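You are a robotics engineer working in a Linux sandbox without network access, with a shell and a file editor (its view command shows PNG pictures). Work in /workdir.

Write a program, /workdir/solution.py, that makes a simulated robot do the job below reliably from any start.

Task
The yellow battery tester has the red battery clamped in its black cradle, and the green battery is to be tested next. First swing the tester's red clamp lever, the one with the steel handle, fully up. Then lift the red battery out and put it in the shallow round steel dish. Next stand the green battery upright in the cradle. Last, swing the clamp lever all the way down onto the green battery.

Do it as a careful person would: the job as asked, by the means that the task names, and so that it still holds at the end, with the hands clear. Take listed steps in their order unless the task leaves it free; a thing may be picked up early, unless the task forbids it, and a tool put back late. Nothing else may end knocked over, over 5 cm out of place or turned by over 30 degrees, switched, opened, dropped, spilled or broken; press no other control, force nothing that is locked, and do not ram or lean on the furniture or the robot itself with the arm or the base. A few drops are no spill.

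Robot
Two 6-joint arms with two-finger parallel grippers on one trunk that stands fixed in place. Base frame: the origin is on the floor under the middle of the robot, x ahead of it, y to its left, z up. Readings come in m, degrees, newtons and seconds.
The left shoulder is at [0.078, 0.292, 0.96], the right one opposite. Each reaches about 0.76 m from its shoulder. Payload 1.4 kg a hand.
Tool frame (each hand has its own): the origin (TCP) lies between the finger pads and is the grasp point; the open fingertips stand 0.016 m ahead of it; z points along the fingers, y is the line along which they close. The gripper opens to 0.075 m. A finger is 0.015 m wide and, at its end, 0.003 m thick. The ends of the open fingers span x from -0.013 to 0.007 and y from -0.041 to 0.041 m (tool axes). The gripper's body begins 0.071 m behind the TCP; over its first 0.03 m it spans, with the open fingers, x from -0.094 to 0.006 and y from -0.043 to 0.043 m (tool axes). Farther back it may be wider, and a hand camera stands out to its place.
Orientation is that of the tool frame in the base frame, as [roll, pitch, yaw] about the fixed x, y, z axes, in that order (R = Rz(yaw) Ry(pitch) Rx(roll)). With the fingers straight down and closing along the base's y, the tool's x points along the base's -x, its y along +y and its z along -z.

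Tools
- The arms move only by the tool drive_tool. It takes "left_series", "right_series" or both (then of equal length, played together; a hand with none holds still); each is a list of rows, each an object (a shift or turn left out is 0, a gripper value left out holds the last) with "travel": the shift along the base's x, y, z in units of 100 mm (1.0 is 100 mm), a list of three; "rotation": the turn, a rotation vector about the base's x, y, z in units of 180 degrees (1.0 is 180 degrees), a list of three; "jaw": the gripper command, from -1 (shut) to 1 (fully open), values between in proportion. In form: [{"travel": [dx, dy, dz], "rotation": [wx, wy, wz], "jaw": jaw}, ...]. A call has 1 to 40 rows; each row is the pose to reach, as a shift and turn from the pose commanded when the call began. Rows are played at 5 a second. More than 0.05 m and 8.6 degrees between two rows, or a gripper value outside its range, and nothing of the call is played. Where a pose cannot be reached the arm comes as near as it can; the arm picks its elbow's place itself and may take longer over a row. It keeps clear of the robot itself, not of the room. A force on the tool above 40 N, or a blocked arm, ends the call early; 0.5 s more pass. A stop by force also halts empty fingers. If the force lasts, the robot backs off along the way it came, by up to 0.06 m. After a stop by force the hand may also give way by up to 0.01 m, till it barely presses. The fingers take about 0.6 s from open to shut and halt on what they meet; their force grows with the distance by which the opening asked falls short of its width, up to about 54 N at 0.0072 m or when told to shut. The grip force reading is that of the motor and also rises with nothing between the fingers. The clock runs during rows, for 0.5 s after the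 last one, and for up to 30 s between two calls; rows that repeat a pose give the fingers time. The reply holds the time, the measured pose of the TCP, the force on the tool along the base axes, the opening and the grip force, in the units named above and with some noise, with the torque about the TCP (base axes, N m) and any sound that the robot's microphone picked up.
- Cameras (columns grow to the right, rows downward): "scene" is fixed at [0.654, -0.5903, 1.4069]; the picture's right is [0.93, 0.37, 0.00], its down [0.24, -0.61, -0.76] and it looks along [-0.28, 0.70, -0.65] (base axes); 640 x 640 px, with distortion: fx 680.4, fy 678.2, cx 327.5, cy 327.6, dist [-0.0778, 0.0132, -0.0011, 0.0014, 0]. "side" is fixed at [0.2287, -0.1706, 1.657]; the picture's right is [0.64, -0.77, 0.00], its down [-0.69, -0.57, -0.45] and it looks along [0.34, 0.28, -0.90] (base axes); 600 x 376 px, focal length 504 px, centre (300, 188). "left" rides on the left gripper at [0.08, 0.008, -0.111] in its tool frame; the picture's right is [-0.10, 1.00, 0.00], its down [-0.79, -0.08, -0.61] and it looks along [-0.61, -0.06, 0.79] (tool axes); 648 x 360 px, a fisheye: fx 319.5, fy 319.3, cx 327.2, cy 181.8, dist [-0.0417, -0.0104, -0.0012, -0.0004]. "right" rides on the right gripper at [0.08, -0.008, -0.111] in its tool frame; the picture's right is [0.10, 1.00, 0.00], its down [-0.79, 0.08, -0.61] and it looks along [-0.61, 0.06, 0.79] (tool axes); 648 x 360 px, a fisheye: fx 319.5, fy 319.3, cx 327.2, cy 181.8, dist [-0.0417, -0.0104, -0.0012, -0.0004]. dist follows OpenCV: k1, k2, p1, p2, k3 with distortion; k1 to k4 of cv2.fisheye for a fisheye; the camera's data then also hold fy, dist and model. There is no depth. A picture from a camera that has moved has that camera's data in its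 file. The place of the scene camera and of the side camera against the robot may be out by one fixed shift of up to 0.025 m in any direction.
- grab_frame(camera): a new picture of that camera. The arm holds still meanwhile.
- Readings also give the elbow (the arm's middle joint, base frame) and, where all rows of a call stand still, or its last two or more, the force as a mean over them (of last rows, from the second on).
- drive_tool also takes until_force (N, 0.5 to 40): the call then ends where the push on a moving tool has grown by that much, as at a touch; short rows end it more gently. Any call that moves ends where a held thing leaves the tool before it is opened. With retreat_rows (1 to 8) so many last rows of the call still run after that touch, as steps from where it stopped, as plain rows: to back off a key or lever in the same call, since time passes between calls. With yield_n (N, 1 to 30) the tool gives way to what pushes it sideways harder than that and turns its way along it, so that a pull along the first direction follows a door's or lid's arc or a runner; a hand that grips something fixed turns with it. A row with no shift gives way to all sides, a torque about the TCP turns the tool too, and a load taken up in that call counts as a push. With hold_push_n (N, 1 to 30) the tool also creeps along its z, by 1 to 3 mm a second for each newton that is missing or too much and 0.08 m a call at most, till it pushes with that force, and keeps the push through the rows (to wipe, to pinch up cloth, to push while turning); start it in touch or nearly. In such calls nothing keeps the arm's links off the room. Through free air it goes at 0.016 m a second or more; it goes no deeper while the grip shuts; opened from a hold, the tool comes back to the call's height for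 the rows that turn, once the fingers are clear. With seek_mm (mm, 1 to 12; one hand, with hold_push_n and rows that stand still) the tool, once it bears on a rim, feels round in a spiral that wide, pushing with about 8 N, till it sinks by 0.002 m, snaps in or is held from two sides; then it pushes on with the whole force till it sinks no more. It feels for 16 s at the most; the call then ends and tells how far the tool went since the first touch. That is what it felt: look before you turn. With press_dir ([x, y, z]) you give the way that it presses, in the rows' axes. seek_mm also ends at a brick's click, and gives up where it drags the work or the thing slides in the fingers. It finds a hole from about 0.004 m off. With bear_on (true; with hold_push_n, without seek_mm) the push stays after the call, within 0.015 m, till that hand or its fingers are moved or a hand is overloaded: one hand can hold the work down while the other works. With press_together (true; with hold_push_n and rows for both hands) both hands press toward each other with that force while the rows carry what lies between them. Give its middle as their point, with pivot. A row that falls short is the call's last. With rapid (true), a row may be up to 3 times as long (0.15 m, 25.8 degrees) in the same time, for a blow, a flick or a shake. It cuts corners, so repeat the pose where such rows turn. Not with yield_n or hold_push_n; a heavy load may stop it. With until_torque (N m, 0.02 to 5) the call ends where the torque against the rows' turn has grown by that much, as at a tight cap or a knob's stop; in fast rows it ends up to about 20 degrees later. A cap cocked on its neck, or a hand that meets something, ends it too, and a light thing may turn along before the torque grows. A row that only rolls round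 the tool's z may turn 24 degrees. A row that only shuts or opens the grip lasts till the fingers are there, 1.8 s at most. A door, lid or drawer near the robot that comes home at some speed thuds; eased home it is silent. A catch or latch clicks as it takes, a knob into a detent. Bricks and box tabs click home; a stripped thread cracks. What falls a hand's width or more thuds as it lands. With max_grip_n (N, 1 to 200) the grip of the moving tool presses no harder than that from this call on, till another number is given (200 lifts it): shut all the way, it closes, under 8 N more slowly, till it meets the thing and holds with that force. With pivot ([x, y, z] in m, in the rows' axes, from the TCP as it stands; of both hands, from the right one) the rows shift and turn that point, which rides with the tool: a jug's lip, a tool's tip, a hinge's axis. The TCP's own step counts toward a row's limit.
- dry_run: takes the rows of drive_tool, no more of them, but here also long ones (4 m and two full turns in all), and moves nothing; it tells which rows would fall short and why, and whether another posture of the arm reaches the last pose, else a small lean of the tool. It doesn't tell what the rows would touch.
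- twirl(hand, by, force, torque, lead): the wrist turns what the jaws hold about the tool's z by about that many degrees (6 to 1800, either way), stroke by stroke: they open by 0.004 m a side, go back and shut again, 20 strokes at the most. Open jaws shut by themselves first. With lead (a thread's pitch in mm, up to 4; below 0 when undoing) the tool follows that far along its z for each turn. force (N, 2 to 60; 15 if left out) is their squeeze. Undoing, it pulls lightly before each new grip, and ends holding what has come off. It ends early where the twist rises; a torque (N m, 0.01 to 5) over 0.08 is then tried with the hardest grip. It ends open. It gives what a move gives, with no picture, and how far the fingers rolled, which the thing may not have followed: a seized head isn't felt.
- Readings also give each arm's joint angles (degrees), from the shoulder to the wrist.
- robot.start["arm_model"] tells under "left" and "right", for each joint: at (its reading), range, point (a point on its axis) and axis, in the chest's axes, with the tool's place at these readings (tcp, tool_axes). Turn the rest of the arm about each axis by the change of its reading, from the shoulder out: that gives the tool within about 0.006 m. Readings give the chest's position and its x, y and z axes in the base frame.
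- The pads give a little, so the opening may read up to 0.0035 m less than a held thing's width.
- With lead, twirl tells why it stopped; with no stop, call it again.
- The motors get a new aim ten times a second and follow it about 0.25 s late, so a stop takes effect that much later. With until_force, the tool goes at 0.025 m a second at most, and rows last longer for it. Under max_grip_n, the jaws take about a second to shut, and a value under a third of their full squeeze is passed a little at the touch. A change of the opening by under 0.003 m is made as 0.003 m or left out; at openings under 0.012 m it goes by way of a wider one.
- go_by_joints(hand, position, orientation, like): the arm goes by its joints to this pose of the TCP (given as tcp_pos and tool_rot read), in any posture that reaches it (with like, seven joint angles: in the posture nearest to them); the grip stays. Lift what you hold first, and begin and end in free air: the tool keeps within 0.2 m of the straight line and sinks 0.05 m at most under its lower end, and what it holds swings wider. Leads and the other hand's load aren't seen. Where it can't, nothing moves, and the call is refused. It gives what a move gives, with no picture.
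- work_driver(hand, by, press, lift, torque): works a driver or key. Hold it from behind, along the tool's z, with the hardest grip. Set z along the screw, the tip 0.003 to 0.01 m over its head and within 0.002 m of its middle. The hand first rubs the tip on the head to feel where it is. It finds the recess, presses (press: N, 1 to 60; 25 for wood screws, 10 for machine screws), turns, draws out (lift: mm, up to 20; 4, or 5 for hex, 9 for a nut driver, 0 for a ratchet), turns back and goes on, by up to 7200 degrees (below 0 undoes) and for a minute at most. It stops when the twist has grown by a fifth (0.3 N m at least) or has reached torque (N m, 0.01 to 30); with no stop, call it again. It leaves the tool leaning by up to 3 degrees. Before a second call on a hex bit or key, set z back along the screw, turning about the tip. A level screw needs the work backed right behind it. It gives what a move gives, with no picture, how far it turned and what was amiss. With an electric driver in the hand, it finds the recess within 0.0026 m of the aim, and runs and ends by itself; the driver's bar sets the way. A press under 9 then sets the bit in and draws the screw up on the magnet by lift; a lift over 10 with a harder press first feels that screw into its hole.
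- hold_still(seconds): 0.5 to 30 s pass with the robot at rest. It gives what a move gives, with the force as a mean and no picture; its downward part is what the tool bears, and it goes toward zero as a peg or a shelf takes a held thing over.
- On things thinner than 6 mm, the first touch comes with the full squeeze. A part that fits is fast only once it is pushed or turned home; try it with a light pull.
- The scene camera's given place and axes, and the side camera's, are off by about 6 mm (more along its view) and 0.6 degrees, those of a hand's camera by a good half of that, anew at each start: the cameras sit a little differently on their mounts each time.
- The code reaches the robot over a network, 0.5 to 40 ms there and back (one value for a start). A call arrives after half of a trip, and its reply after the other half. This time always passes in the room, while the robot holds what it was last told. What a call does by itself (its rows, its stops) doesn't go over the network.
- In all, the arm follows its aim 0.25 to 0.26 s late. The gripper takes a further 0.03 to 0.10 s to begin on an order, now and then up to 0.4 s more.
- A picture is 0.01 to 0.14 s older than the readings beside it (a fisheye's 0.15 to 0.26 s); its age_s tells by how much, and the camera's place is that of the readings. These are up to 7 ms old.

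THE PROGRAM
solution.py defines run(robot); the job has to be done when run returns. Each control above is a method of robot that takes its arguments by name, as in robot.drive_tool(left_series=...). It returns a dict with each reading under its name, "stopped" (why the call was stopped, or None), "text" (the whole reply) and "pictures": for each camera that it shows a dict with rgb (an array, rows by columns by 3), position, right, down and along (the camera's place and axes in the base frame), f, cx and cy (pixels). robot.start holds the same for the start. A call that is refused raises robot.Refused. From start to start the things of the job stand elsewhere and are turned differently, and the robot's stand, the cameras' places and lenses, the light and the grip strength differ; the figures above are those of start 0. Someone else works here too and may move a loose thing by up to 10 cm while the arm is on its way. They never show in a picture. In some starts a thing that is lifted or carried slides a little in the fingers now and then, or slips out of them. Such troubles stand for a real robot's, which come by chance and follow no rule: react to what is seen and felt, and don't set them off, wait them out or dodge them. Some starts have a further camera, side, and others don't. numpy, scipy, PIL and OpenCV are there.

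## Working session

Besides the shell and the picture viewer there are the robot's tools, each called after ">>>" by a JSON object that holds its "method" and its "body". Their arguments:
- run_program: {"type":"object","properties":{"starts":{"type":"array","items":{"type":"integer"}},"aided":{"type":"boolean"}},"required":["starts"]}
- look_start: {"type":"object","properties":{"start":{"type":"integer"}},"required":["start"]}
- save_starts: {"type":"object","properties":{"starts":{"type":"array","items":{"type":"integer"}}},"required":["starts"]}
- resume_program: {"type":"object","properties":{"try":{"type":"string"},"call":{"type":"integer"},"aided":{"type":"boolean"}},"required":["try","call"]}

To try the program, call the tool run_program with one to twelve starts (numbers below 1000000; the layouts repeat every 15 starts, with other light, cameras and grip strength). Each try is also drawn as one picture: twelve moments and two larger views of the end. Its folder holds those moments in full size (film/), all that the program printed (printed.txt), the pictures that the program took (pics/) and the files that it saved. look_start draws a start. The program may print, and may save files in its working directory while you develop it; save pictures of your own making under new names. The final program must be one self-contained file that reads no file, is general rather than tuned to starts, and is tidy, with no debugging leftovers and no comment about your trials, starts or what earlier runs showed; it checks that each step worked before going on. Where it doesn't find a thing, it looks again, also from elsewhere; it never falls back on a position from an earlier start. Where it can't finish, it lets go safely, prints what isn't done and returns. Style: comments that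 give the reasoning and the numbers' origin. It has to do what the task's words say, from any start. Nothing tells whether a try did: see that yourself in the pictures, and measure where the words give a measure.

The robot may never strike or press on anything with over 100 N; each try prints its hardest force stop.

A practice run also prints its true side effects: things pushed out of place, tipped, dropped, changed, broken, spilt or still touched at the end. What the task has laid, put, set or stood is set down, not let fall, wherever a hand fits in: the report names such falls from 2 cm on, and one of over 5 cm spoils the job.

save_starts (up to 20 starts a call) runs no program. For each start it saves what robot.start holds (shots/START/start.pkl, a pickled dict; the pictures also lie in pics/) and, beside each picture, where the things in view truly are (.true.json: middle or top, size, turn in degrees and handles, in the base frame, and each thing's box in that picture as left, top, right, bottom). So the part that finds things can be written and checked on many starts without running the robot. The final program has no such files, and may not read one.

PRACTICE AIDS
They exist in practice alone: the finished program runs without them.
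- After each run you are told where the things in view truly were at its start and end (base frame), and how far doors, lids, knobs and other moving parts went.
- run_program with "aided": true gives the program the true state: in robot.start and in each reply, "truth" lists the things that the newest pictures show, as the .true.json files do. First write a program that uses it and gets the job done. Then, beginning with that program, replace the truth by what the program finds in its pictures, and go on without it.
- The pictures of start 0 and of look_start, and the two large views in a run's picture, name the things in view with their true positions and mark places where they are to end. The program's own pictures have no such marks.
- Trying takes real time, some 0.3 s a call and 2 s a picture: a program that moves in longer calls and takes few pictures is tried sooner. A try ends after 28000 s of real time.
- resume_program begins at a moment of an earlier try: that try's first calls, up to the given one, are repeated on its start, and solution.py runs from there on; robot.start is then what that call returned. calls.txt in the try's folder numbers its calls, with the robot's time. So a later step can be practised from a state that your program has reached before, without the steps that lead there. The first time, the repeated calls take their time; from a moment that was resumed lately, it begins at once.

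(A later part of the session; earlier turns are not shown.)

>>> {"method": "run_program", "body": {"starts": [0,1,2,6,9,13], "aided": true}}

```text
start 0: the program ran to its end; ended at 0 s after 0 calls; force stops 0; side effects: none; picture: runs/009_start0/film.png
truly, at the start (base frame, m): battery tester contact arm middle [0.609, 0.074, 0.884], turned to 1.2 degrees (shut 0.0, open 100.0); torch battery middle [0.6, 0.074, 0.837], turned -90.0 degrees; steel parts dish middle [0.511, -0.183, 0.793], turned -167.0 degrees; torch battery middle [0.601, 0.168, 0.81], turned -99.0 degrees; battery tester cradle top [0.6, 0.074, 0.807], turned -90.0 degrees; battery tester test button middle [0.587, -0.01, 0.811], slid to -0.0 (shut 0.0, open 0.005); battery tester middle [0.621, 0.03, 0.826], turned -90.0 degrees
truly, at the end (base frame, m): battery tester contact arm middle [0.609, 0.074, 0.884], turned to 1.2 degrees (shut 0.0, open 100.0); torch battery middle [0.6, 0.074, 0.837], turned -90.0 degrees; steel parts dish middle [0.511, -0.183, 0.793], turned -167.0 degrees; torch battery middle [0.601, 0.168, 0.81], turned -99.0 degrees; battery tester cradle top [0.6, 0.074, 0.807], turned -90.0 degrees; battery tester test button middle [0.587, -0.01, 0.811], slid to -0.0 (shut 0.0, open 0.005); battery tester middle [0.621, 0.03, 0.826], turned -90.0 degrees
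truly, parts that move: battery tester contact arm turns from 0 (shut) to 100 (open) degrees: 1.2 at the start, 1.2 to 1.2 on the way, 1.2 at the end; battery tester test button slides from 0 (shut) to 5 (open) mm: -0 at the start, -0 to -0 on the way, -0 at the end
Traceback (most recent call last):
  File "solution.py", line 1514, in run
    job.__init__(robot); job.work()
                         ~~~~~~~~^^
  File "solution.py", line 1408, in work
    self.withdraw()
    ~~~~~~~~~~~~~^^
  File "solution.py", line 1462, in g
    r = f(self, *a, **k)
  File "solution.py", line 1113, in withdraw
    self.park(hand)
    ~~~~~~~~~^^^^^^
  File "solution.py", line 1098, in park
    self.travel(hand, HOME[hand.side])
    ~~~~~~~~~~~^^^^^^^^^^^^^^^^^^^^^^^
  File "solution.py", line 1084, in travel
    obstacles = bench.obstacles()
  File "solution.py", line 868, in obstacles
    things = [(TESTER, self.tester), (LEVER, lever_pose(self.tester, self.angle))] * (self.tester is not None)
                                             ~~~~~~~~~~^^^^^^^^^^^^^^^^^^^^^^^^^
  File "solution.py", line 175, in lever_pose
    return tester @ pose(HINGE, turn("y", angle))
           ~~~~~~~^~~~~~~~~~~~~~~~~~~~~~~~~~~~~~~
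ValueError: matmul: Input operand 0 does not have enough dimensions (has 0, gufunc core with signature (n?,k),(k,m?)->(n?,m?) requires 1)

start 1: the program ran to its end; ended at 0 s after 0 calls; force stops 0; side effects: none; picture: runs/009_start1/film.png
truly, at the start (base frame, m): battery tester contact arm middle [0.509, 0.143, 0.884], turned to 1.2 degrees (shut 0.0, open 100.0); torch battery middle [0.499, 0.143, 0.837], turned -90.0 degrees; steel parts dish middle [0.368, -0.18, 0.793], turned 6.0 degrees; torch battery middle [0.356, 0.291, 0.81], turned 57.0 degrees; battery tester cradle top [0.5, 0.143, 0.807], turned -90.0 degrees; dry ball bearing middle [0.55, -0.138, 0.787], turned -90.0 degrees; bearing packer lever middle [0.648, -0.343, 0.876], turned to -0.0 degrees (shut 0.0, open 14.0); bearing packer lid middle [0.646, -0.243, 0.827], turned to -0.0 degrees (shut 0.0, open 100.0); sanding block middle [0.54, -0.53, 0.797], turned -90.0 degrees; bearing packer middle [0.67, -0.288, 0.809], turned -90.0 degrees; battery tester test button middle [0.487, 0.059, 0.811], slid to -0.0 (shut 0.0, open 0.005); battery tester middle [0.521, 0.099, 0.826], turned -90.0 degrees; polishing pad middle [0.65, -0.53, 0.794]; new spark plug middle [0.61, 0.307, 0.829], turned -90.0 degrees; combination spanner middle [0.51, 0.464, 0.783], turned -90.0 degrees; old spark plug middle [0.61, 0.397, 0.829], turned -90.0 degrees
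truly, at the end (base frame, m): battery tester contact arm middle [0.509, 0.143, 0.884], turned to 1.2 degrees (shut 0.0, open 100.0); torch battery middle [0.499, 0.143, 0.837], turned -90.0 degrees; steel parts dish middle [0.368, -0.18, 0.793], turned 6.0 degrees; torch battery middle [0.356, 0.291, 0.81], turned 57.0 degrees; battery tester cradle top [0.5, 0.143, 0.807], turned -90.0 degrees; dry ball bearing middle [0.55, -0.138, 0.787], turned -90.0 degrees; bearing packer lever middle [0.648, -0.343, 0.876], turned to -0.0 degrees (shut 0.0, open 14.0); bearing packer lid middle [0.646, -0.243, 0.827], turned to -0.0 degrees (shut 0.0, open 100.0); sanding block middle [0.54, -0.53, 0.797], turned -90.0 degrees; bearing packer middle [0.67, -0.288, 0.809], turned -90.0 degrees; battery tester test button middle [0.487, 0.059, 0.811], slid to -0.0 (shut 0.0, open 0.005); battery tester middle [0.521, 0.099, 0.826], turned -90.0 degrees; polishing pad middle [0.65, -0.53, 0.794]; new spark plug middle [0.61, 0.307, 0.829], turned -90.0 degrees; combination spanner middle [0.51, 0.464, 0.783], turned -90.0 degrees; old spark plug middle [0.61, 0.397, 0.829], turned -90.0 degrees
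truly, parts that move: battery tester contact arm turns from 0 (shut) to 100 (open) degrees: 1.2 at the start, 1.2 to 1.2 on the way, 1.2 at the end; bearing packer lever turns from 0 (shut) to 14 (open) degrees: -0 at the start, -0 to -0 on the way, -0 at the end; bearing packer lid turns from 0 (shut) to 100 (open) degrees: -0 at the start, -0 to -0 on the way, -0 at the end; battery tester test button slides from 0 (shut) to 5 (open) mm: -0 at the start, -0 to -0 on the way, -0 at the end
Traceback (most recent call last):
  File "solution.py", line 1514, in run
    job.__init__(robot); job.work()
                         ~~~~~~~~^^
  File "solution.py", line 1408, in work
    self.withdraw()
    ~~~~~~~~~~~~~^^
  File "solution.py", line 1462, in g
    r = f(self, *a, **k)
  File "solution.py", line 1113, in withdraw
    self.park(hand)
    ~~~~~~~~~^^^^^^
  File "solution.py", line 1098, in park
    self.travel(hand, HOME[hand.side])
    ~~~~~~~~~~~^^^^^^^^^^^^^^^^^^^^^^^
  File "solution.py", line 1084, in travel
    obstacles = bench.obstacles()
  File "solution.py", line 868, in obstacles
    things = [(TESTER, self.tester), (LEVER, lever_pose(self.tester, self.angle))] * (self.tester is not None)
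                                             ~~~~~~~~~~^^^^^^^^^^^^^^^^^^^^^^^^^
  File "solution.py", line 175, in lever_pose
    return tester @ pose(HINGE, turn("y", angle))
           ~~~~~~~^~~~~~~~~~~~~~~~~~~~~~~~~~~~~~~
ValueError: matmul: Input operand 0 does not have enough dimensions (has 0, gufunc core with signature (n?,k),(k,m?)->(n?,m?) requires 1)

start 2: the program ran to its end; ended at 0 s after 0 calls; force stops 0; side effects: none; picture: runs/009_start2/film.png
truly, at the start (base frame, m): battery tester contact arm middle [0.559, -0.039, 0.884], turned to 1.2 degrees (shut 0.0, open 100.0); torch battery middle [0.549, -0.039, 0.837], turned -90.0 degrees; steel parts dish middle [0.46, -0.26, 0.793], turned -90.0 degrees; torch battery middle [0.55, 0.08, 0.81], turned -90.0 degrees; battery tester cradle top [0.549, -0.039, 0.807], turned -90.0 degrees; battery tester test button middle [0.537, -0.123, 0.811], slid to -0.0 (shut 0.0, open 0.005); battery tester middle [0.57, -0.083, 0.826], turned -90.0 degrees; dry ball bearing middle [0.6, -0.32, 0.787], turned -90.0 degrees; combination spanner middle [0.56, 0.282, 0.783], turned -90.0 degrees
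truly, at the end (base frame, m): battery tester contact arm middle [0.559, -0.039, 0.884], turned to 1.2 degrees (shut 0.0, open 100.0); torch battery middle [0.549, -0.039, 0.837], turned -90.0 degrees; steel parts dish middle [0.46, -0.26, 0.793], turned -90.0 degrees; torch battery middle [0.55, 0.08, 0.81], turned -90.0 degrees; battery tester cradle top [0.549, -0.039, 0.807], turned -90.0 degrees; battery tester test button middle [0.537, -0.123, 0.811], slid to -0.0 (shut 0.0, open 0.005); battery tester middle [0.57, -0.083, 0.826], turned -90.0 degrees; dry ball bearing middle [0.6, -0.32, 0.787], turned -90.0 degrees; combination spanner middle [0.56, 0.282, 0.783], turned -90.0 degrees
truly, parts that move: battery tester contact arm turns from 0 (shut) to 100 (open) degrees: 1.2 at the start, 1.2 to 1.2 on the way, 1.2 at the end; battery tester test button slides from 0 (shut) to 5 (open) mm: -0 at the start, -0 to -0 on the way, -0 at the end
Traceback (most recent call last):
  File "solution.py", line 1514, in run
    job.__init__(robot); job.work()
                         ~~~~~~~~^^
  File "solution.py", line 1408, in work
    self.withdraw()
    ~~~~~~~~~~~~~^^
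  File "solution.py", line 1462, in g
    r = f(self, *a, **k)
  File "solution.py", line 1113, in withdraw
    self.park(hand)
    ~~~~~~~~~^^^^^^
  File "solution.py", line 1098, in park
    self.travel(hand, HOME[hand.side])
    ~~~~~~~~~~~^^^^^^^^^^^^^^^^^^^^^^^
  File "solution.py", line 1084, in travel
    obstacles = bench.obstacles()
  File "solution.py", line 868, in obstacles
    things = [(TESTER, self.tester), (LEVER, lever_pose(self.tester, self.angle))] * (self.tester is not None)
                                             ~~~~~~~~~~^^^^^^^^^^^^^^^^^^^^^^^^^
  File "solution.py", line 175, in lever_pose
    return tester @ pose(HINGE, turn("y", angle))
           ~~~~~~~^~~~~~~~~~~~~~~~~~~~~~~~~~~~~~~
ValueError: matmul: Input operand 0 does not have enough dimensions (has 0, gufunc core with signature (n?,k),(k,m?)->(n?,m?) requires 1)

start 6: the program ran to its end; ended at 0 s after 0 calls; force stops 0; side effects: none; picture: runs/009_start6/film.png
truly, at the start (base frame, m): battery tester contact arm middle [0.459, 0.118, 0.884], turned to 1.1 degrees (shut 0.0, open 100.0); torch battery middle [0.449, 0.118, 0.837], turned -90.0 degrees; steel parts dish middle [0.287, -0.153, 0.793], turned 179.0 degrees; torch battery middle [0.376, 0.11, 0.81], turned 9.0 degrees; battery tester cradle top [0.45, 0.118, 0.807], turned -90.0 degrees; dry ball bearing middle [0.5, -0.163, 0.787], turned -90.0 degrees; bearing packer lid middle [0.596, -0.268, 0.827], turned to -0.0 degrees (shut 0.0, open 100.0); bearing packer lever middle [0.598, -0.368, 0.876], turned to -0.0 degrees (shut 0.0, open 14.0); bearing packer middle [0.62, -0.313, 0.809], turned -90.0 degrees; battery tester test button middle [0.437, 0.034, 0.811], slid to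 -0.0 (shut 0.0, open 0.005); battery tester middle [0.47, 0.074, 0.826], turned -90.0 degrees; sanding block middle [0.49, -0.58, 0.797], turned -90.0 degrees; new spark plug middle [0.56, 0.282, 0.829], turned -90.0 degrees; polishing pad middle [0.6, -0.58, 0.794]; cylinder head middle [0.56, 0.327, 0.799], turned -90.0 degrees; old spark plug middle [0.56, 0.372, 0.829], turned -90.0 degrees
truly, at the end (base frame, m): battery tester contact arm middle [0.459, 0.118, 0.884], turned to 1.1 degrees (shut 0.0, open 100.0); torch battery middle [0.449, 0.118, 0.837], turned -90.0 degrees; steel parts dish middle [0.287, -0.153, 0.793], turned 179.0 degrees; torch battery middle [0.376, 0.11, 0.81], turned 9.0 degrees; battery tester cradle top [0.45, 0.118, 0.807], turned -90.0 degrees; dry ball bearing middle [0.5, -0.163, 0.787], turned -90.0 degrees; bearing packer lid middle [0.596, -0.268, 0.827], turned to -0.0 degrees (shut 0.0, open 100.0); bearing packer lever middle [0.598, -0.368, 0.876], turned to -0.0 degrees (shut 0.0, open 14.0); bearing packer middle [0.62, -0.313, 0.809], turned -90.0 degrees; battery tester test button middle [0.437, 0.034, 0.811], slid to -0.0 (shut 0.0, open 0.005); battery tester middle [0.47, 0.074, 0.826], turned -90.0 degrees; sanding block middle [0.49, -0.58, 0.797], turned -90.0 degrees; new spark plug middle [0.56, 0.282, 0.829], turned -90.0 degrees; polishing pad middle [0.6, -0.58, 0.794]; cylinder head middle [0.56, 0.327, 0.799], turned -90.0 degrees; old spark plug middle [0.56, 0.372, 0.829], turned -90.0 degrees
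truly, parts that move: battery tester contact arm turns from 0 (shut) to 100 (open) degrees: 1.1 at the start, 1.1 to 1.1 on the way, 1.1 at the end; bearing packer lid turns from 0 (shut) to 100 (open) degrees: -0 at the start, -0 to -0 on the way, -0 at the end; bearing packer lever turns from 0 (shut) to 14 (open) degrees: -0 at the start, -0 to -0 on the way, -0 at the end; battery tester test button slides from 0 (shut) to 5 (open) mm: -0 at the start, -0 to -0 on the way, -0 at the end
Traceback (most recent call last):
  File "solution.py", line 1514, in run
    job.__init__(robot); job.work()
                         ~~~~~~~~^^
  File "solution.py", line 1408, in work
    self.withdraw()
    ~~~~~~~~~~~~~^^
  File "solution.py", line 1462, in g
    r = f(self, *a, **k)
  File "solution.py", line 1113, in withdraw
    self.park(hand)
    ~~~~~~~~~^^^^^^
  File "solution.py", line 1098, in park
    self.travel(hand, HOME[hand.side])
    ~~~~~~~~~~~^^^^^^^^^^^^^^^^^^^^^^^
  File "solution.py", line 1084, in travel
    obstacles = bench.obstacles()
  File "solution.py", line 868, in obstacles
    things = [(TESTER, self.tester), (LEVER, lever_pose(self.tester, self.angle))] * (self.tester is not None)
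                                             ~~~~~~~~~~^^^^^^^^^^^^^^^^^^^^^^^^^
  File "solution.py", line 175, in lever_pose
    return tester @ pose(HINGE, turn("y", angle))
           ~~~~~~~^~~~~~~~~~~~~~~~~~~~~~~~~~~~~~~
ValueError: matmul: Input operand 0 does not have enough dimensions (has 0, gufunc core with signature (n?,k),(k,m?)->(n?,m?) requires 1)

start 9: the program ran to its end; ended at 0 s after 0 calls; force stops 0; side effects: none; picture: runs/009_start9/film.png
truly, at the start (base frame, m): battery tester contact arm middle [0.559, 0.161, 0.884], turned to 1.2 degrees (shut 0.0, open 100.0); torch battery middle [0.549, 0.161, 0.837], turned -90.0 degrees; steel parts dish middle [0.46, -0.06, 0.793], turned -90.0 degrees; torch battery middle [0.55, 0.28, 0.81], turned -90.0 degrees; battery tester cradle top [0.549, 0.161, 0.807], turned -90.0 degrees; sanding block middle [0.59, -0.48, 0.797], turned -90.0 degrees; dry ball bearing middle [0.6, -0.12, 0.787], turned -90.0 degrees; bearing packer lever middle [0.698, -0.325, 0.876], turned to -0.0 degrees (shut 0.0, open 14.0); bearing packer lid middle [0.696, -0.225, 0.827], turned to -0.0 degrees (shut 0.0, open 100.0); bearing packer middle [0.72, -0.27, 0.809], turned -90.0 degrees; polishing pad middle [0.7, -0.48, 0.794]; battery tester test button middle [0.537, 0.077, 0.811], slid to -0.0 (shut 0.0, open 0.005); battery tester middle [0.57, 0.117, 0.826], turned -90.0 degrees; scouring pad middle [0.65, -0.59, 0.795]
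truly, at the end (base frame, m): battery tester contact arm middle [0.559, 0.161, 0.884], turned to 1.2 degrees (shut 0.0, open 100.0); torch battery middle [0.549, 0.161, 0.837], turned -90.0 degrees; steel parts dish middle [0.46, -0.06, 0.793], turned -90.0 degrees; torch battery middle [0.55, 0.28, 0.81], turned -90.0 degrees; battery tester cradle top [0.549, 0.161, 0.807], turned -90.0 degrees; sanding block middle [0.59, -0.48, 0.797], turned -90.0 degrees; dry ball bearing middle [0.6, -0.12, 0.787], turned -90.0 degrees; bearing packer lever middle [0.698, -0.325, 0.876], turned to -0.0 degrees (shut 0.0, open 14.0); bearing packer lid middle [0.696, -0.225, 0.827], turned to -0.0 degrees (shut 0.0, open 100.0); bearing packer middle [0.72, -0.27, 0.809], turned -90.0 degrees; polishing pad middle [0.7, -0.48, 0.794]; battery tester test button middle [0.537, 0.077, 0.811], slid to -0.0 (shut 0.0, open 0.005); battery tester middle [0.57, 0.117, 0.826], turned -90.0 degrees; scouring pad middle [0.65, -0.59, 0.795]
truly, parts that move: battery tester contact arm turns from 0 (shut) to 100 (open) degrees: 1.2 at the start, 1.2 to 1.2 on the way, 1.2 at the end; bearing packer lever turns from 0 (shut) to 14 (open) degrees: -0 at the start, -0 to -0 on the way, -0 at the end; bearing packer lid turns from 0 (shut) to 100 (open) degrees: -0 at the start, -0 to -0 on the way, -0 at the end; battery tester test button slides from 0 (shut) to 5 (open) mm: -0 at the start, -0 to -0 on the way, -0 at the end
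Traceback (most recent call last):
  File "solution.py", line 1514, in run
    job.__init__(robot); job.work()
                         ~~~~~~~~^^
  File "solution.py", line 1408, in work
    self.withdraw()
    ~~~~~~~~~~~~~^^
  File "solution.py", line 1462, in g
    r = f(self, *a, **k)
  File "solution.py", line 1113, in withdraw
    self.park(hand)
    ~~~~~~~~~^^^^^^
  File "solution.py", line 1098, in park
    self.travel(hand, HOME[hand.side])
    ~~~~~~~~~~~^^^^^^^^^^^^^^^^^^^^^^^
  File "solution.py", line 1084, in travel
    obstacles = bench.obstacles()
  File "solution.py", line 868, in obstacles
    things = [(TESTER, self.tester), (LEVER, lever_pose(self.tester, self.angle))] * (self.tester is not None)
                                             ~~~~~~~~~~^^^^^^^^^^^^^^^^^^^^^^^^^
  File "solution.py", line 175, in lever_pose
    return tester @ pose(HINGE, turn("y", angle))
           ~~~~~~~^~~~~~~~~~~~~~~~~~~~~~~~~~~~~~~
ValueError: matmul: Input operand 0 does not have enough dimensions (has 0, gufunc core with signature (n?,k),(k,m?)->(n?,m?) requires 1)

start 13: the program ran to its end; ended at 0 s after 0 calls; force stops 0; side effects: none; picture: runs/009_start13/film.png
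truly, at the start (base frame, m): battery tester contact arm middle [0.609, 0.111, 0.884], turned to 1.2 degrees (shut 0.0, open 100.0); torch battery middle [0.599, 0.111, 0.837], turned -90.0 degrees; steel parts dish middle [0.51, -0.11, 0.793], turned -90.0 degrees; torch battery middle [0.6, 0.23, 0.81], turned -90.0 degrees; battery tester cradle top [0.599, 0.111, 0.807], turned -90.0 degrees; battery tester test button middle [0.587, 0.027, 0.811], slid to -0.0 (shut 0.0, open 0.005); battery tester middle [0.62, 0.067, 0.826], turned -90.0 degrees
truly, at the end (base frame, m): battery tester contact arm middle [0.609, 0.111, 0.884], turned to 1.2 degrees (shut 0.0, open 100.0); torch battery middle [0.599, 0.111, 0.837], turned -90.0 degrees; steel parts dish middle [0.51, -0.11, 0.793], turned -90.0 degrees; torch battery middle [0.6, 0.23, 0.81], turned -90.0 degrees; battery tester cradle top [0.599, 0.111, 0.807], turned -90.0 degrees; battery tester test button middle [0.587, 0.027, 0.811], slid to -0.0 (shut 0.0, open 0.005); battery tester middle [0.62, 0.067, 0.826], turned -90.0 degrees
truly, parts that move: battery tester contact arm turns from 0 (shut) to 100 (open) degrees: 1.2 at the start, 1.2 to 1.2 on the way, 1.2 at the end; battery tester test button slides from 0 (shut) to 5 (open) mm: -0 at the start, -0 to -0 on the way, -0 at the end
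Traceback (most recent call last):
  File "solution.py", line 1514, in run
    job.__init__(robot); job.work()
                         ~~~~~~~~^^
  File "solution.py", line 1408, in work
    self.withdraw()
    ~~~~~~~~~~~~~^^
  File "solution.py", line 1462, in g
    r = f(self, *a, **k)
  File "solution.py", line 1113, in withdraw
    self.park(hand)
    ~~~~~~~~~^^^^^^
  File "solution.py", line 1098, in park
    self.travel(hand, HOME[hand.side])
    ~~~~~~~~~~~^^^^^^^^^^^^^^^^^^^^^^^
  File "solution.py", line 1084, in travel
    obstacles = bench.obstacles()
  File "solution.py", line 868, in obstacles
    things = [(TESTER, self.tester), (LEVER, lever_pose(self.tester, self.angle))] * (self.tester is not None)
                                             ~~~~~~~~~~^^^^^^^^^^^^^^^^^^^^^^^^^
  File "solution.py", line 175, in lever_pose
    return tester @ pose(HINGE, turn("y", angle))
           ~~~~~~~^~~~~~~~~~~~~~~~~~~~~~~~~~~~~~~
ValueError: matmul: Input operand 0 does not have enough dimensions (has 0, gufunc core with signature (n?,k),(k,m?)->(n?,m?) requires 1)
```

```bash
cd /workdir; wc -l parts/*; cat parts/10_geom.py parts/20_solid.py parts/30_view.py
```

```text
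   85 parts/10_geom.py
  113 parts/20_solid.py
  253 parts/30_view.py
  135 parts/40_find.py
  225 parts/50_hand.py
   87 parts/60_bench.py
  528 parts/70_job.py
   92 parts/95_dev.py
 1518 total
from functools import cached_property
from itertools import islice

import cv2
import numpy as np
from scipy.ndimage import gaussian_filter1d, map_coordinates
from scipy.spatial import ConvexHull
from scipy.spatial.transform import Rotation

# ---------------------------------------------------------------- poses (4 x 4 matrices)

UP = np.array([0.0, 0.0, 1.0])


def pose(position=(0, 0, 0), rotation=np.eye(3)):
    T = np.eye(4)
    T[:3, :3], T[:3, 3] = rotation, position
    return T


def turn(axes, degrees):
    return Rotation.from_euler(axes, degrees, degrees=True).as_matrix()


def spin(vector):
    return Rotation.from_rotvec(vector).as_matrix()


def spin_of(R):
    return Rotation.from_matrix(R).as_rotvec()


def inv(T):
    return pose(-T[:3, :3].T @ T[:3, 3], T[:3, :3].T)


def apply(T, points):
    return np.asarray(points, float) @ T[:3, :3].T + T[:3, 3]


def shifted(T, by):
    return pose(T[:3, 3] + by, T[:3, :3])


def backed(T, distance):
    """A tool pose drawn back along its fingers."""
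    return shifted(T, -distance * T[:3, 2])


def with_point(rotation, tool_point, point):
    """The tool pose with that rotation which has `tool_point` at `point`."""
    return pose(point - rotation @ tool_point, rotation)


def unit(v):
    return v / (np.linalg.norm(v, axis=-1, keepdims=True) + 1e-12)


def bearing(v):
    return np.degrees(np.arctan2(v[1], v[0]))


def wrap(degrees):
    return (degrees + 180) % 360 - 180


def lean(T):
    """Degrees between a pose's z and the vertical."""
    return np.degrees(np.arccos(np.clip(T[2, 2], -1, 1)))


def apart(a, b):
    """The level distance between two points."""
    return np.hypot(a[0] - b[0], a[1] - b[1])


def gap(A, B):
    """Shift and rotation vector that take pose A to pose B."""
    return B[:3, 3] - A[:3, 3], spin_of(B[:3, :3] @ A[:3, :3].T)


def aim(tilt, yaw):
    """Fingers closing level, leaning `tilt` degrees from straight down toward the bearing `yaw`."""
    return turn("z", yaw) @ turn("y", 180 - tilt)


# ---------------------------------------------------------------- shapes

PAINTS = ["yellow", "red", "green", "dark"]  # paints whose edges can be measured


class Solid:
    """A convex piece of one paint. "plain" shows no paint; "unknown" hides whatever is behind it."""

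    def __init__(self, paint, corners):
        self.paint, self.corners = paint, np.asarray(corners, float)
        self.faces = np.unique(ConvexHull(self.corners).equations.round(7), axis=0)

    def depth(self, origin, rays):
        """Distance along each ray to the solid; infinite where the ray misses it."""
        slope = rays @ self.faces[:, :3].T
        slope[slope == 0] = 1e-12
        t = -(self.faces[:, :3] @ origin + self.faces[:, 3]) / slope
        enter, leave = np.where(slope < 0, t, 0).max(1), np.where(slope > 0, t, np.inf).min(1)
        return np.where(enter < leave, enter, np.inf)

    def distance(self, points):
        """How far the points lie outside (a little too low off edges); below 0 inside."""
        return (points @ self.faces[:, :3].T + self.faces[:, 3]).max(1)

    @cached_property
    def cloud(self):
        """Points on the surface, about 8 mm apart."""
        axes = [np.linspace(low, high, int((high - low) / 0.008) + 2)
                for low, high in zip(self.corners.min(0), self.corners.max(0))]
        grid = np.stack(np.meshgrid(*axes), -1).reshape(-1, 3)
        return np.vstack([self.corners[::3], grid[np.abs(self.distance(grid) + 0.002) < 0.003]])


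def block(paint, xs, ys, zs, radius=0.0):
    """A box between these limits, its edges rounded by `radius`."""
    centres = np.array([(x, y, z) for x in xs for y in ys for z in zs], float)
    if radius == 0:
        return Solid(paint, centres)
    outward = np.sign(centres - centres.mean(0))
    octant = unit(np.array([(i, j, 3 - i - j) for i in range(4) for j in range(4 - i)], float))
    return Solid(paint, (centres[:, None] + radius * outward[:, None] * (octant - 1)).reshape(-1, 3))


def drum(paint, x, y, *rings, sides=32):
    """A round upright piece from its (radius, height) rings."""
    angles = np.arange(sides) * 2 * np.pi / sides
    return Solid(paint, [(x + r * np.cos(a), y + r * np.sin(a), z) for r, z in rings for a in angles])


# Sizes in m, measured on the things themselves. The tester's frame has its origin on the bench
# under the middle of the cradle, x from the cradle to the lever's post, and z up.
BENCH = 0.78  # height of the bench top
CRADLE_FLOOR, CRADLE_RIM = 0.027, 0.039
HINGE = np.array([0.037, 0.0, 0.094])
LEVER_UP = 100.0  # degrees from lying on a battery to the upper stop
CELL_RADIUS, CELL_LENGTH = 0.0164, 0.0582  # a D cell without its plus nub
CELL_WEIGHT = 1.3  # N
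DISH_RIM, DISH_HEIGHT, DISH_BASE, DISH_FLOOR = 0.0615, 0.027, 0.040, 0.004

TESTER_MIDDLE = np.array([0.021, -0.044, 0.015])
BUTTON = np.array([-0.0122, -0.0844, 0.0357])
TESTER = [
    block("yellow", (-0.0342, 0.076), (-0.1192, 0.031), (0, 0.0222), radius=0.006),
    *[block("plain", xs, ys, (0.0222, CRADLE_RIM)) for side in ((-0.0238, -0.019), (0.019, 0.0238))
      for xs, ys in ((side, (-0.0238, 0.0238)), ((-0.0238, 0.0238), side))],  # the cradle's walls
    block("plain", (-0.019, 0.019), (-0.019, 0.019), (0.0222, CRADLE_FLOOR)),
    block("plain", (0.0322, 0.0426), (-0.0068, 0.0068), (0.0222, 0.092)),  # post
    drum("plain", 0.041, -0.0793, (0.0292, 0.0222), (0.0292, 0.0315)),  # dial
    drum("plain", *BUTTON[:2], (0.0133, 0.0222), (0.0133, 0.0253)),  # the test button's collar
    drum("red", *BUTTON[:2], (0.0096, 0.0253), (0.0096, BUTTON[2])),
    *[drum("plain", 0.0563, y, (0.0087, 0.0222), (0.0087, 0.024), (0.003, 0.031), sides=16)
      for y in (0.006, -0.024)],  # lamps
]
# The lever's frame has its origin in the hinge, and is the tester's when the lever is down.
LEVER = [
    block("red", (-0.0502, 0.0), (-0.0083, 0.0083), (-0.001, 0.0025)),
    drum("plain", -0.037, 0, (0.0075, -0.007), (0.0075, -0.001), sides=16),  # brass contact
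    *[block("plain", xs, (-0.0034, 0.0034), (0.0025, 0.026)) for xs in ((-0.0495, -0.043), (-0.0155, -0.009))],
    Solid("plain", [(x, y, z) for y in (-0.0034, 0.0034)
                    for x, z in ((-0.0495, 0.026), (-0.040, 0.0335), (-0.0185, 0.0335), (-0.009, 0.026))]),
]
# A battery's frame has its origin in its middle and z toward its plus end.
CELL = {paint: [drum(paint, 0, 0, (CELL_RADIUS - 0.001, -CELL_LENGTH / 2), (CELL_RADIUS, 0.001 - CELL_LENGTH / 2),
                     (CELL_RADIUS, CELL_LENGTH / 2 - 0.001), (CELL_RADIUS - 0.001, CELL_LENGTH / 2))]
        for paint in ("red", "green")}


def lever_pose(tester, angle):
    return tester @ pose(HINGE, turn("y", angle))


def gripper(opening, paint="unknown"):
    """The two wedge-shaped fingers and the slide behind them, in the tool's frame."""
    solids = [block("unknown", (-0.094, 0.008), (-opening / 2 - 0.032, opening / 2 + 0.032), (-0.1, -0.038))]
    for side in (-1, 1):
        # Cross-sections from the tip back: z, inner face, outer face, far edge.
        cuts = [[(x, side * (opening / 2 + y), z)
                 for x, y in ((0.006, inner), (0.006, outer), (far, inner), (far, inner + 0.002))]
                for z, inner, outer, far in ((0.0165, 0.0001, 0.0034, -0.0048), (-0.003, 0.0001, 0.0056, -0.0212),
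                                             (-0.04, 0.0046, 0.0198, -0.0545))]
        solids += [Solid(paint, cuts[0] + cuts[1]), Solid(paint, cuts[1] + cuts[2])]
    return solids



# What else of a hand can touch things, from the robot's description and pictures of the other hand.
HAND_BODY = [
    block("unknown", (-0.094, 0.008), (-0.055, 0.055), (-0.105, -0.062)),
    block("unknown", (-0.085, 0.0), (-0.04, 0.04), (-0.24, -0.105)),  # wrist
    block("unknown", (0.0, 0.1), (-0.027, 0.027), (-0.13, -0.092)),  # the camera on its stalk
]
DISH_WALL = drum("plain", 0, 0, (DISH_RIM, DISH_HEIGHT), ((DISH_BASE + DISH_RIM) / 2, DISH_HEIGHT / 2), sides=48).corners

# ---------------------------------------------------------------- pictures


class View:
    """One picture with its lens, its place and a map of each paint's strength."""

    def __init__(self, picture):
        self.rgb = np.asarray(picture["rgb"], np.float32)
        axes = np.array([picture["right"], picture["down"], picture["along"]], float).T
        self.T = pose(picture["position"], Rotation.from_matrix(axes).as_matrix())
        self.f = np.array([picture["f"], picture.get("fy", picture["f"])], float)
        self.centre = np.array([picture["cx"], picture["cy"]], float)
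        self.fisheye = picture.get("model") == "fisheye"
        self.dist = np.array(picture.get("dist", np.zeros(5)), float)
        self.size = np.array(self.rgb.shape[1::-1])
        self.blockers = []  # (solids, pose) of what is known to stand in the way

        # Most of the room is grey, so the middling colour of the paler pixels is the cast.
        flat = self.rgb[::4, ::4].reshape(-1, 3)
        top = flat.max(1)
        pale = flat[(top > 50) & (top < 245) & (flat.min(1) > 0.6 * top)]
        if len(pale) > 100:
            self.rgb = self.rgb / np.median(pale / pale.mean(1, keepdims=True), axis=0).astype(np.float32)
        r, g, b = np.moveaxis(cv2.GaussianBlur(self.rgb, (0, 0), 0.6), 2, 0)
        top = np.maximum(np.maximum(r, g), b)
        self.grey = (r + g + b) / 3
        # Differences of channels are linear in a blurred edge's mix, which keeps the edge in place.
        self.paint = {"yellow": np.minimum(r, g) - b, "red": r - np.maximum(g, b),
                      "green": g - np.maximum(r, b), "dark": -self.grey}
        self.mask = {"yellow": (self.paint["yellow"] > 0.33 * top + 5) & (g > 0.68 * r) & (g < 1.1 * r),
                     "red": self.paint["red"] > 0.36 * top + 5,
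                     "green": self.paint["green"] > 0.15 * top + 4}

    def pixels(self, points):
        """Pixels of points given in the camera's axes."""
        x, y, z = np.moveaxis(points, -1, 0)
        k = self.dist
        if self.fisheye:
            r = np.hypot(x, y) + 1e-12
            t = np.minimum(np.arctan2(r, z), 1.5)
            s = t * (1 + t**2 * (k[0] + t**2 * (k[1] + t**2 * (k[2] + t**2 * k[3])))) / r
            u, v = s * x, s * y
        else:
            z = np.maximum(z, 0.5 * np.hypot(x, y) + 1e-9)  # the lens formula folds back far outside
            x, y = x / z, y / z
            r2 = x * x + y * y
            s = 1 + r2 * (k[0] + r2 * (k[1] + r2 * k[4]))
            u = s * x + 2 * k[2] * x * y + k[3] * (r2 + 2 * x * x)
            v = s * y + k[2] * (r2 + 2 * y * y) + 2 * k[3] * x * y
        return np.stack([u, v], -1) * self.f + self.centre

    def rays(self, pixels):
        """Directions of pixels in the camera's axes."""
        K = np.array([[self.f[0], 0, self.centre[0]], [0, self.f[1], self.centre[1]], [0, 0, 1]])
        undistort = cv2.fisheye.undistortPoints if self.fisheye else cv2.undistortPoints
        flat = undistort(np.asarray(pixels, float).reshape(-1, 1, 2), K, self.dist).reshape(-1, 2)
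        return unit(np.c_[flat, np.ones(len(flat))])

    def project(self, points):
        return self.pixels(apply(inv(self.T), points))

    def on_level(self, pixel, height):
        """Where a pixel's ray comes down to that height, or None if it doesn't."""
        ray = self.T[:3, :3] @ self.rays(pixel)[0]
        reach = (height - self.T[2, 3]) / min(ray[2], -1e-9)
        return self.T[:3, 3] + reach * ray if 0.03 < reach < 2.5 else None

    def inside(self, pixels, margin=2):
        ok = ((pixels >= margin) & (pixels <= self.size - 1 - margin)).all(-1)
        if self.fisheye:  # the lens's circle ends at about one focal length from the centre
            ok &= np.linalg.norm((pixels - self.centre) / self.f, axis=-1) < 0.98
        return ok

    def first_hit(self, placed, pixels):
        """For each pixel the index of the nearest of these (solid, pose) pairs; -1 for none."""
        rays = self.rays(pixels) @ self.T[:3, :3].T
        nearest, index = np.full(len(rays), np.inf), np.full(len(rays), -1)
        for i, (solid, T) in enumerate(placed):
            depth = solid.depth(apply(inv(T), self.T[:3, 3]), rays @ T[:3, :3])
            index[depth < nearest] = i
            nearest = np.minimum(nearest, depth)
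        return index

    def scene(self, solids, T, others=()):
        return [(s, P) for group, P in [(solids, T), *others, *self.blockers] for s in group]

    def outline(self, solid, T, spacing):
        """Points on a solid's outline: ends of their edge, share along it, pixels, outward normals."""
        corners = apply(inv(self.T) @ T, solid.corners)
        if corners[:, 2].min() < 0.004:
            return None
        a = cv2.convexHull((1000 * corners[:, :2] / corners[:, 2:]).astype(np.float32), returnPoints=False)[:, 0]
        b = np.roll(a, -1)
        ends = np.r_[0, np.cumsum(np.linalg.norm(self.pixels(corners[b]) - self.pixels(corners[a]), axis=1))]
        along = np.arange(spacing / 2, min(ends[-1], 3000), spacing)
        if len(along) < 3:
            return None
        k = np.searchsorted(ends, along) - 1
        share = ((along - ends[k]) / (ends[k + 1] - ends[k]))[:, None]
        a, b = a[k], b[k]
        points = corners[a] + share * (corners[b] - corners[a])
        pixels = self.pixels(points)
        tangent = unit(self.pixels(points + 1e-4 * unit(corners[b] - corners[a])) - pixels)
        return a, b, share, pixels, np.c_[tangent[:, 1], -tangent[:, 0]]

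    def edges(self, solids, T, others=(), spacing=3.0):
        """The paint edges that a thing at T would show: points on it, normals, and the paint inside."""
        placed = self.scene(solids, T, others)
        paints = np.array([s.paint for s, _ in placed] + ["room"])
        rows = []
        for i, solid in enumerate(solids):
            line = self.outline(solid, T, spacing) if solid.paint != "unknown" else None
            if line is not None:
                a, b, share, pixels, normals = line
                points = solid.corners[a] + share * (solid.corners[b] - solid.corners[a])
                rows.append(np.c_[np.full(len(a), i), points, pixels, normals][self.inside(pixels, 4)])
        rows = np.vstack(rows) if rows else np.zeros((0, 8))
        if len(rows) == 0:
            return np.zeros((0, 3)), np.zeros((0, 2)), np.array([], str)
        own, points, pixels, normals = rows[:, 0].astype(int), rows[:, 1:4], rows[:, 4:6], rows[:, 6:8]
        probes = np.vstack([pixels + d * normals for d in (-2.5, -0.7, 0.7, 2.5)])
        hits = self.first_hit(placed, probes).reshape(4, -1)
        deep, inner, outer, far = paints[hits]
        inner_shows, outer_shows = np.isin(inner, PAINTS), np.isin(outer, PAINTS)
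        keep = (hits[1] == own) & (inner != outer) & (deep == inner) & (far == outer) & (outer != "unknown")
        keep &= inner_shows | outer_shows
        normals = np.where(inner_shows[:, None], normals, -normals)
        return points[keep], normals[keep], np.where(inner_shows, inner, outer)[keep]

    def find_edges(self, pixels, normals, paints, reach):
        """Offsets along the normals at which each paint ends, and which of them were found."""
        steps = np.arange(-reach - 3, reach + 3.01, 0.5)
        where = pixels[:, None] + steps[None, :, None] * normals[:, None]
        offsets, found = np.zeros(len(pixels)), np.zeros(len(pixels), bool)
        for paint in set(paints):
            k = np.flatnonzero(paints == paint)
            at = [where[k, :, 1], where[k, :, 0]]
            fall = -gaussian_filter1d(map_coordinates(self.paint[paint], at, order=1, mode="nearest"),
                                      1.4, axis=1, order=1)
            peaks = (fall[:, 6:-6] >= np.maximum(fall[:, 5:-7], fall[:, 7:-5])) & (fall[:, 6:-6] > 1.2)
            worth = peaks * fall[:, 6:-6] * np.exp(-0.5 * (steps[6:-6] / reach) ** 2)
            if paint in self.mask:  # the paint must show just inside, and should be gone just outside
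                shown = map_coordinates(self.mask[paint].astype(np.float32), at, order=1, mode="nearest")
                worth *= (np.maximum(shown[:, 3:-9], shown[:, 1:-11]) > 0.3) * (1.25 - shown[:, 11:-1])
            j, n = worth.argmax(1) + 6, np.arange(len(k))
            before, peak, after = fall[n, j - 1], fall[n, j], fall[n, j + 1]
            bend = np.minimum(before - 2 * peak + after, -1e-6)
            offsets[k] = steps[j] + 0.5 * np.clip(0.5 * (before - after) / bend, -1, 1)
            found[k] = worth.max(1) > 0
        return offsets, found

    def fit(self, solids, guess, slack, others=(), reaches=(14, 10, 7, 5, 3, 3, 2, 2), start=None, spacing=3.0):
        """Pose near `guess` at which a thing's paint edges lie on those of the picture.

        slack: how far the guess may be out, along (m) and about (degrees) the thing's own axes.
        Returns the pose, the share of its edges that are matched, and their number.
        """
        slack = np.r_[slack[:3], np.radians(slack[3:])]
        T = guess if start is None else start
        share = count = 0
        for reach in reaches:
            points, normals, paints = self.edges(solids, T, others, spacing)
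            if len(points) < 8:
                return T, 0.0, 0
            pixels = self.project(apply(T, points))
            offsets, found = self.find_edges(pixels, normals, paints, reach)
            nudges = [pose(d[:3], spin(d[3:])) for d in 1e-5 * np.eye(6)]
            J = np.stack([((self.project(apply(T @ N, points)) - pixels) * normals).sum(1) / 1e-5
                          for N in nudges], 1)
            astray = inv(guess) @ T
            astray = np.r_[astray[:3, 3], spin_of(astray[:3, :3])]
            step, scale = np.zeros(6), max(0.7, reach / 4)
            for _ in range(6):
                # Neighbouring points err together, so each counts as if it were 2 px uncertain.
                weight = found / (1 + ((offsets - J @ step) / scale) ** 2) / max(2.0, scale) ** 2
                step = np.linalg.solve(J.T @ (J * weight[:, None]) + np.diag(slack ** -2),
                                       J.T @ (weight * offsets) - astray / slack ** 2)
            T = T @ pose(step[:3], spin(step[3:]))
            count = int((found & (np.abs(offsets - J @ step) < 1.3)).sum())
            share = count / len(points)
        return T, share, count

    def draw(self, solids, T, others):
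        """The paint that the camera would see about a thing: its box in the picture, paints, and which are its own."""
        lines = [line[3] for line in (self.outline(s, T, 4.0) for s in solids) if line is not None]
        if not lines:
            return None
        low = np.clip(np.vstack(lines).min(0) - 6, 0, self.size).astype(int)
        high = np.clip(np.vstack(lines).max(0) + 7, 0, self.size).astype(int)
        if (high - low).min() < 8:
            return None
        stride = max(1, int(np.sqrt(np.prod(high - low) / 1500)))
        u, v = np.meshgrid(np.arange(low[0], high[0], stride), np.arange(low[1], high[1], stride))
        placed = self.scene(solids, T, others)
        hits = self.first_hit(placed, np.c_[u.ravel(), v.ravel()] + (stride - 1) / 2).reshape(u.shape)
        hits = hits.repeat(stride, 0).repeat(stride, 1)[:high[1] - low[1], :high[0] - low[0]]
        paints = np.array([s.paint for s, _ in placed] + ["room"])[hits]
        return np.s_[low[1]:high[1], low[0]:high[0]], paints, (hits >= 0) & (hits < len(solids))

    def agreement(self, solids, T, others=()):
        """From 0 to 1: how well the patches of paint of a thing at T cover those in the picture."""
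        drawing = self.draw(solids, T, others)
        if drawing is None:
            return 0.0
        box, paints, own = drawing
        both = either = 0
        for paint in {s.paint for s in solids} & set(self.mask):
            mine, seen = own & (paints == paint), self.mask[paint][box]
            both += (mine & seen).sum()
            either += (mine | (seen & (paints != paint) & (paints != "unknown"))).sum()
        return both / (either + 10)

    def slide(self, solids, T, reach, others=()):
        """Moves a thing across the picture, by up to `reach` pixels, to where its paint is seen."""
        drawing = self.draw(solids, T, others)
        if drawing is None or drawing[2].sum() < 20:
            return T
        (rows, columns), paints, own = drawing
        score = np.zeros((2 * reach + 1,) * 2, np.float32)
        for paint in {s.paint for s in solids} & set(self.mask):
            stencil = np.select([own & (paints == paint), (paints == paint) | (paints == "unknown")], [1, 0], -0.7)
            seen = np.pad(self.mask[paint], reach)[rows.start:rows.stop + 2 * reach,
                                                   columns.start:columns.stop + 2 * reach]
            score += cv2.matchTemplate(seen.astype(np.float32), stencil.astype(np.float32), cv2.TM_CCORR)
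        away = np.hypot(*np.mgrid[-reach:reach + 1, -reach:reach + 1]) / reach
        dv, du = np.unravel_index((score * (1 - 0.15 * away) - away).argmax(), score.shape)
        middle = np.argwhere(own).mean(0)[::-1] + (columns.start, rows.start)
        before, after = self.rays([middle, middle + (du - reach, dv - reach)]) @ self.T[:3, :3].T
        return shifted(T, (after - before) * np.linalg.norm(T[:3, 3] - self.T[:3, 3]))

    def locate(self, solids, guess, slack, others=(), reach=40, spacing=3.0):
        """Like fit, for a guess that may be `reach` pixels out; the best of several beginnings."""
        tries = [self.fit(solids, guess, slack, others, (6, 4, 3, 2, 2), spacing=spacing)]
        if tries[0][1] < 0.9:
            near = self.slide(solids, guess, reach, others)
            sight = near[:3, 3] - self.T[:3, 3]
            for farther in (0, 0.08, -0.08):
                tries.append(self.fit(solids, guess, slack, others, start=shifted(near, farther * sight),
                                      spacing=spacing))
                if tries[-1][1] > 0.85:
                    break
        return max(tries, key=lambda t: t[1] * t[2])

    def cover(self, others):
        """A mask of the pixels that these things and the blockers take up."""
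        mask = np.zeros(self.grey.shape, np.uint8)
        for solid, T in self.scene([], None, others):
            line = self.outline(solid, T, 3.0)
            if line is not None:
                cv2.fillPoly(mask, [line[3].round().astype(np.int32)], 1)
        return cv2.dilate(mask, np.ones((5, 5), np.uint8))
```

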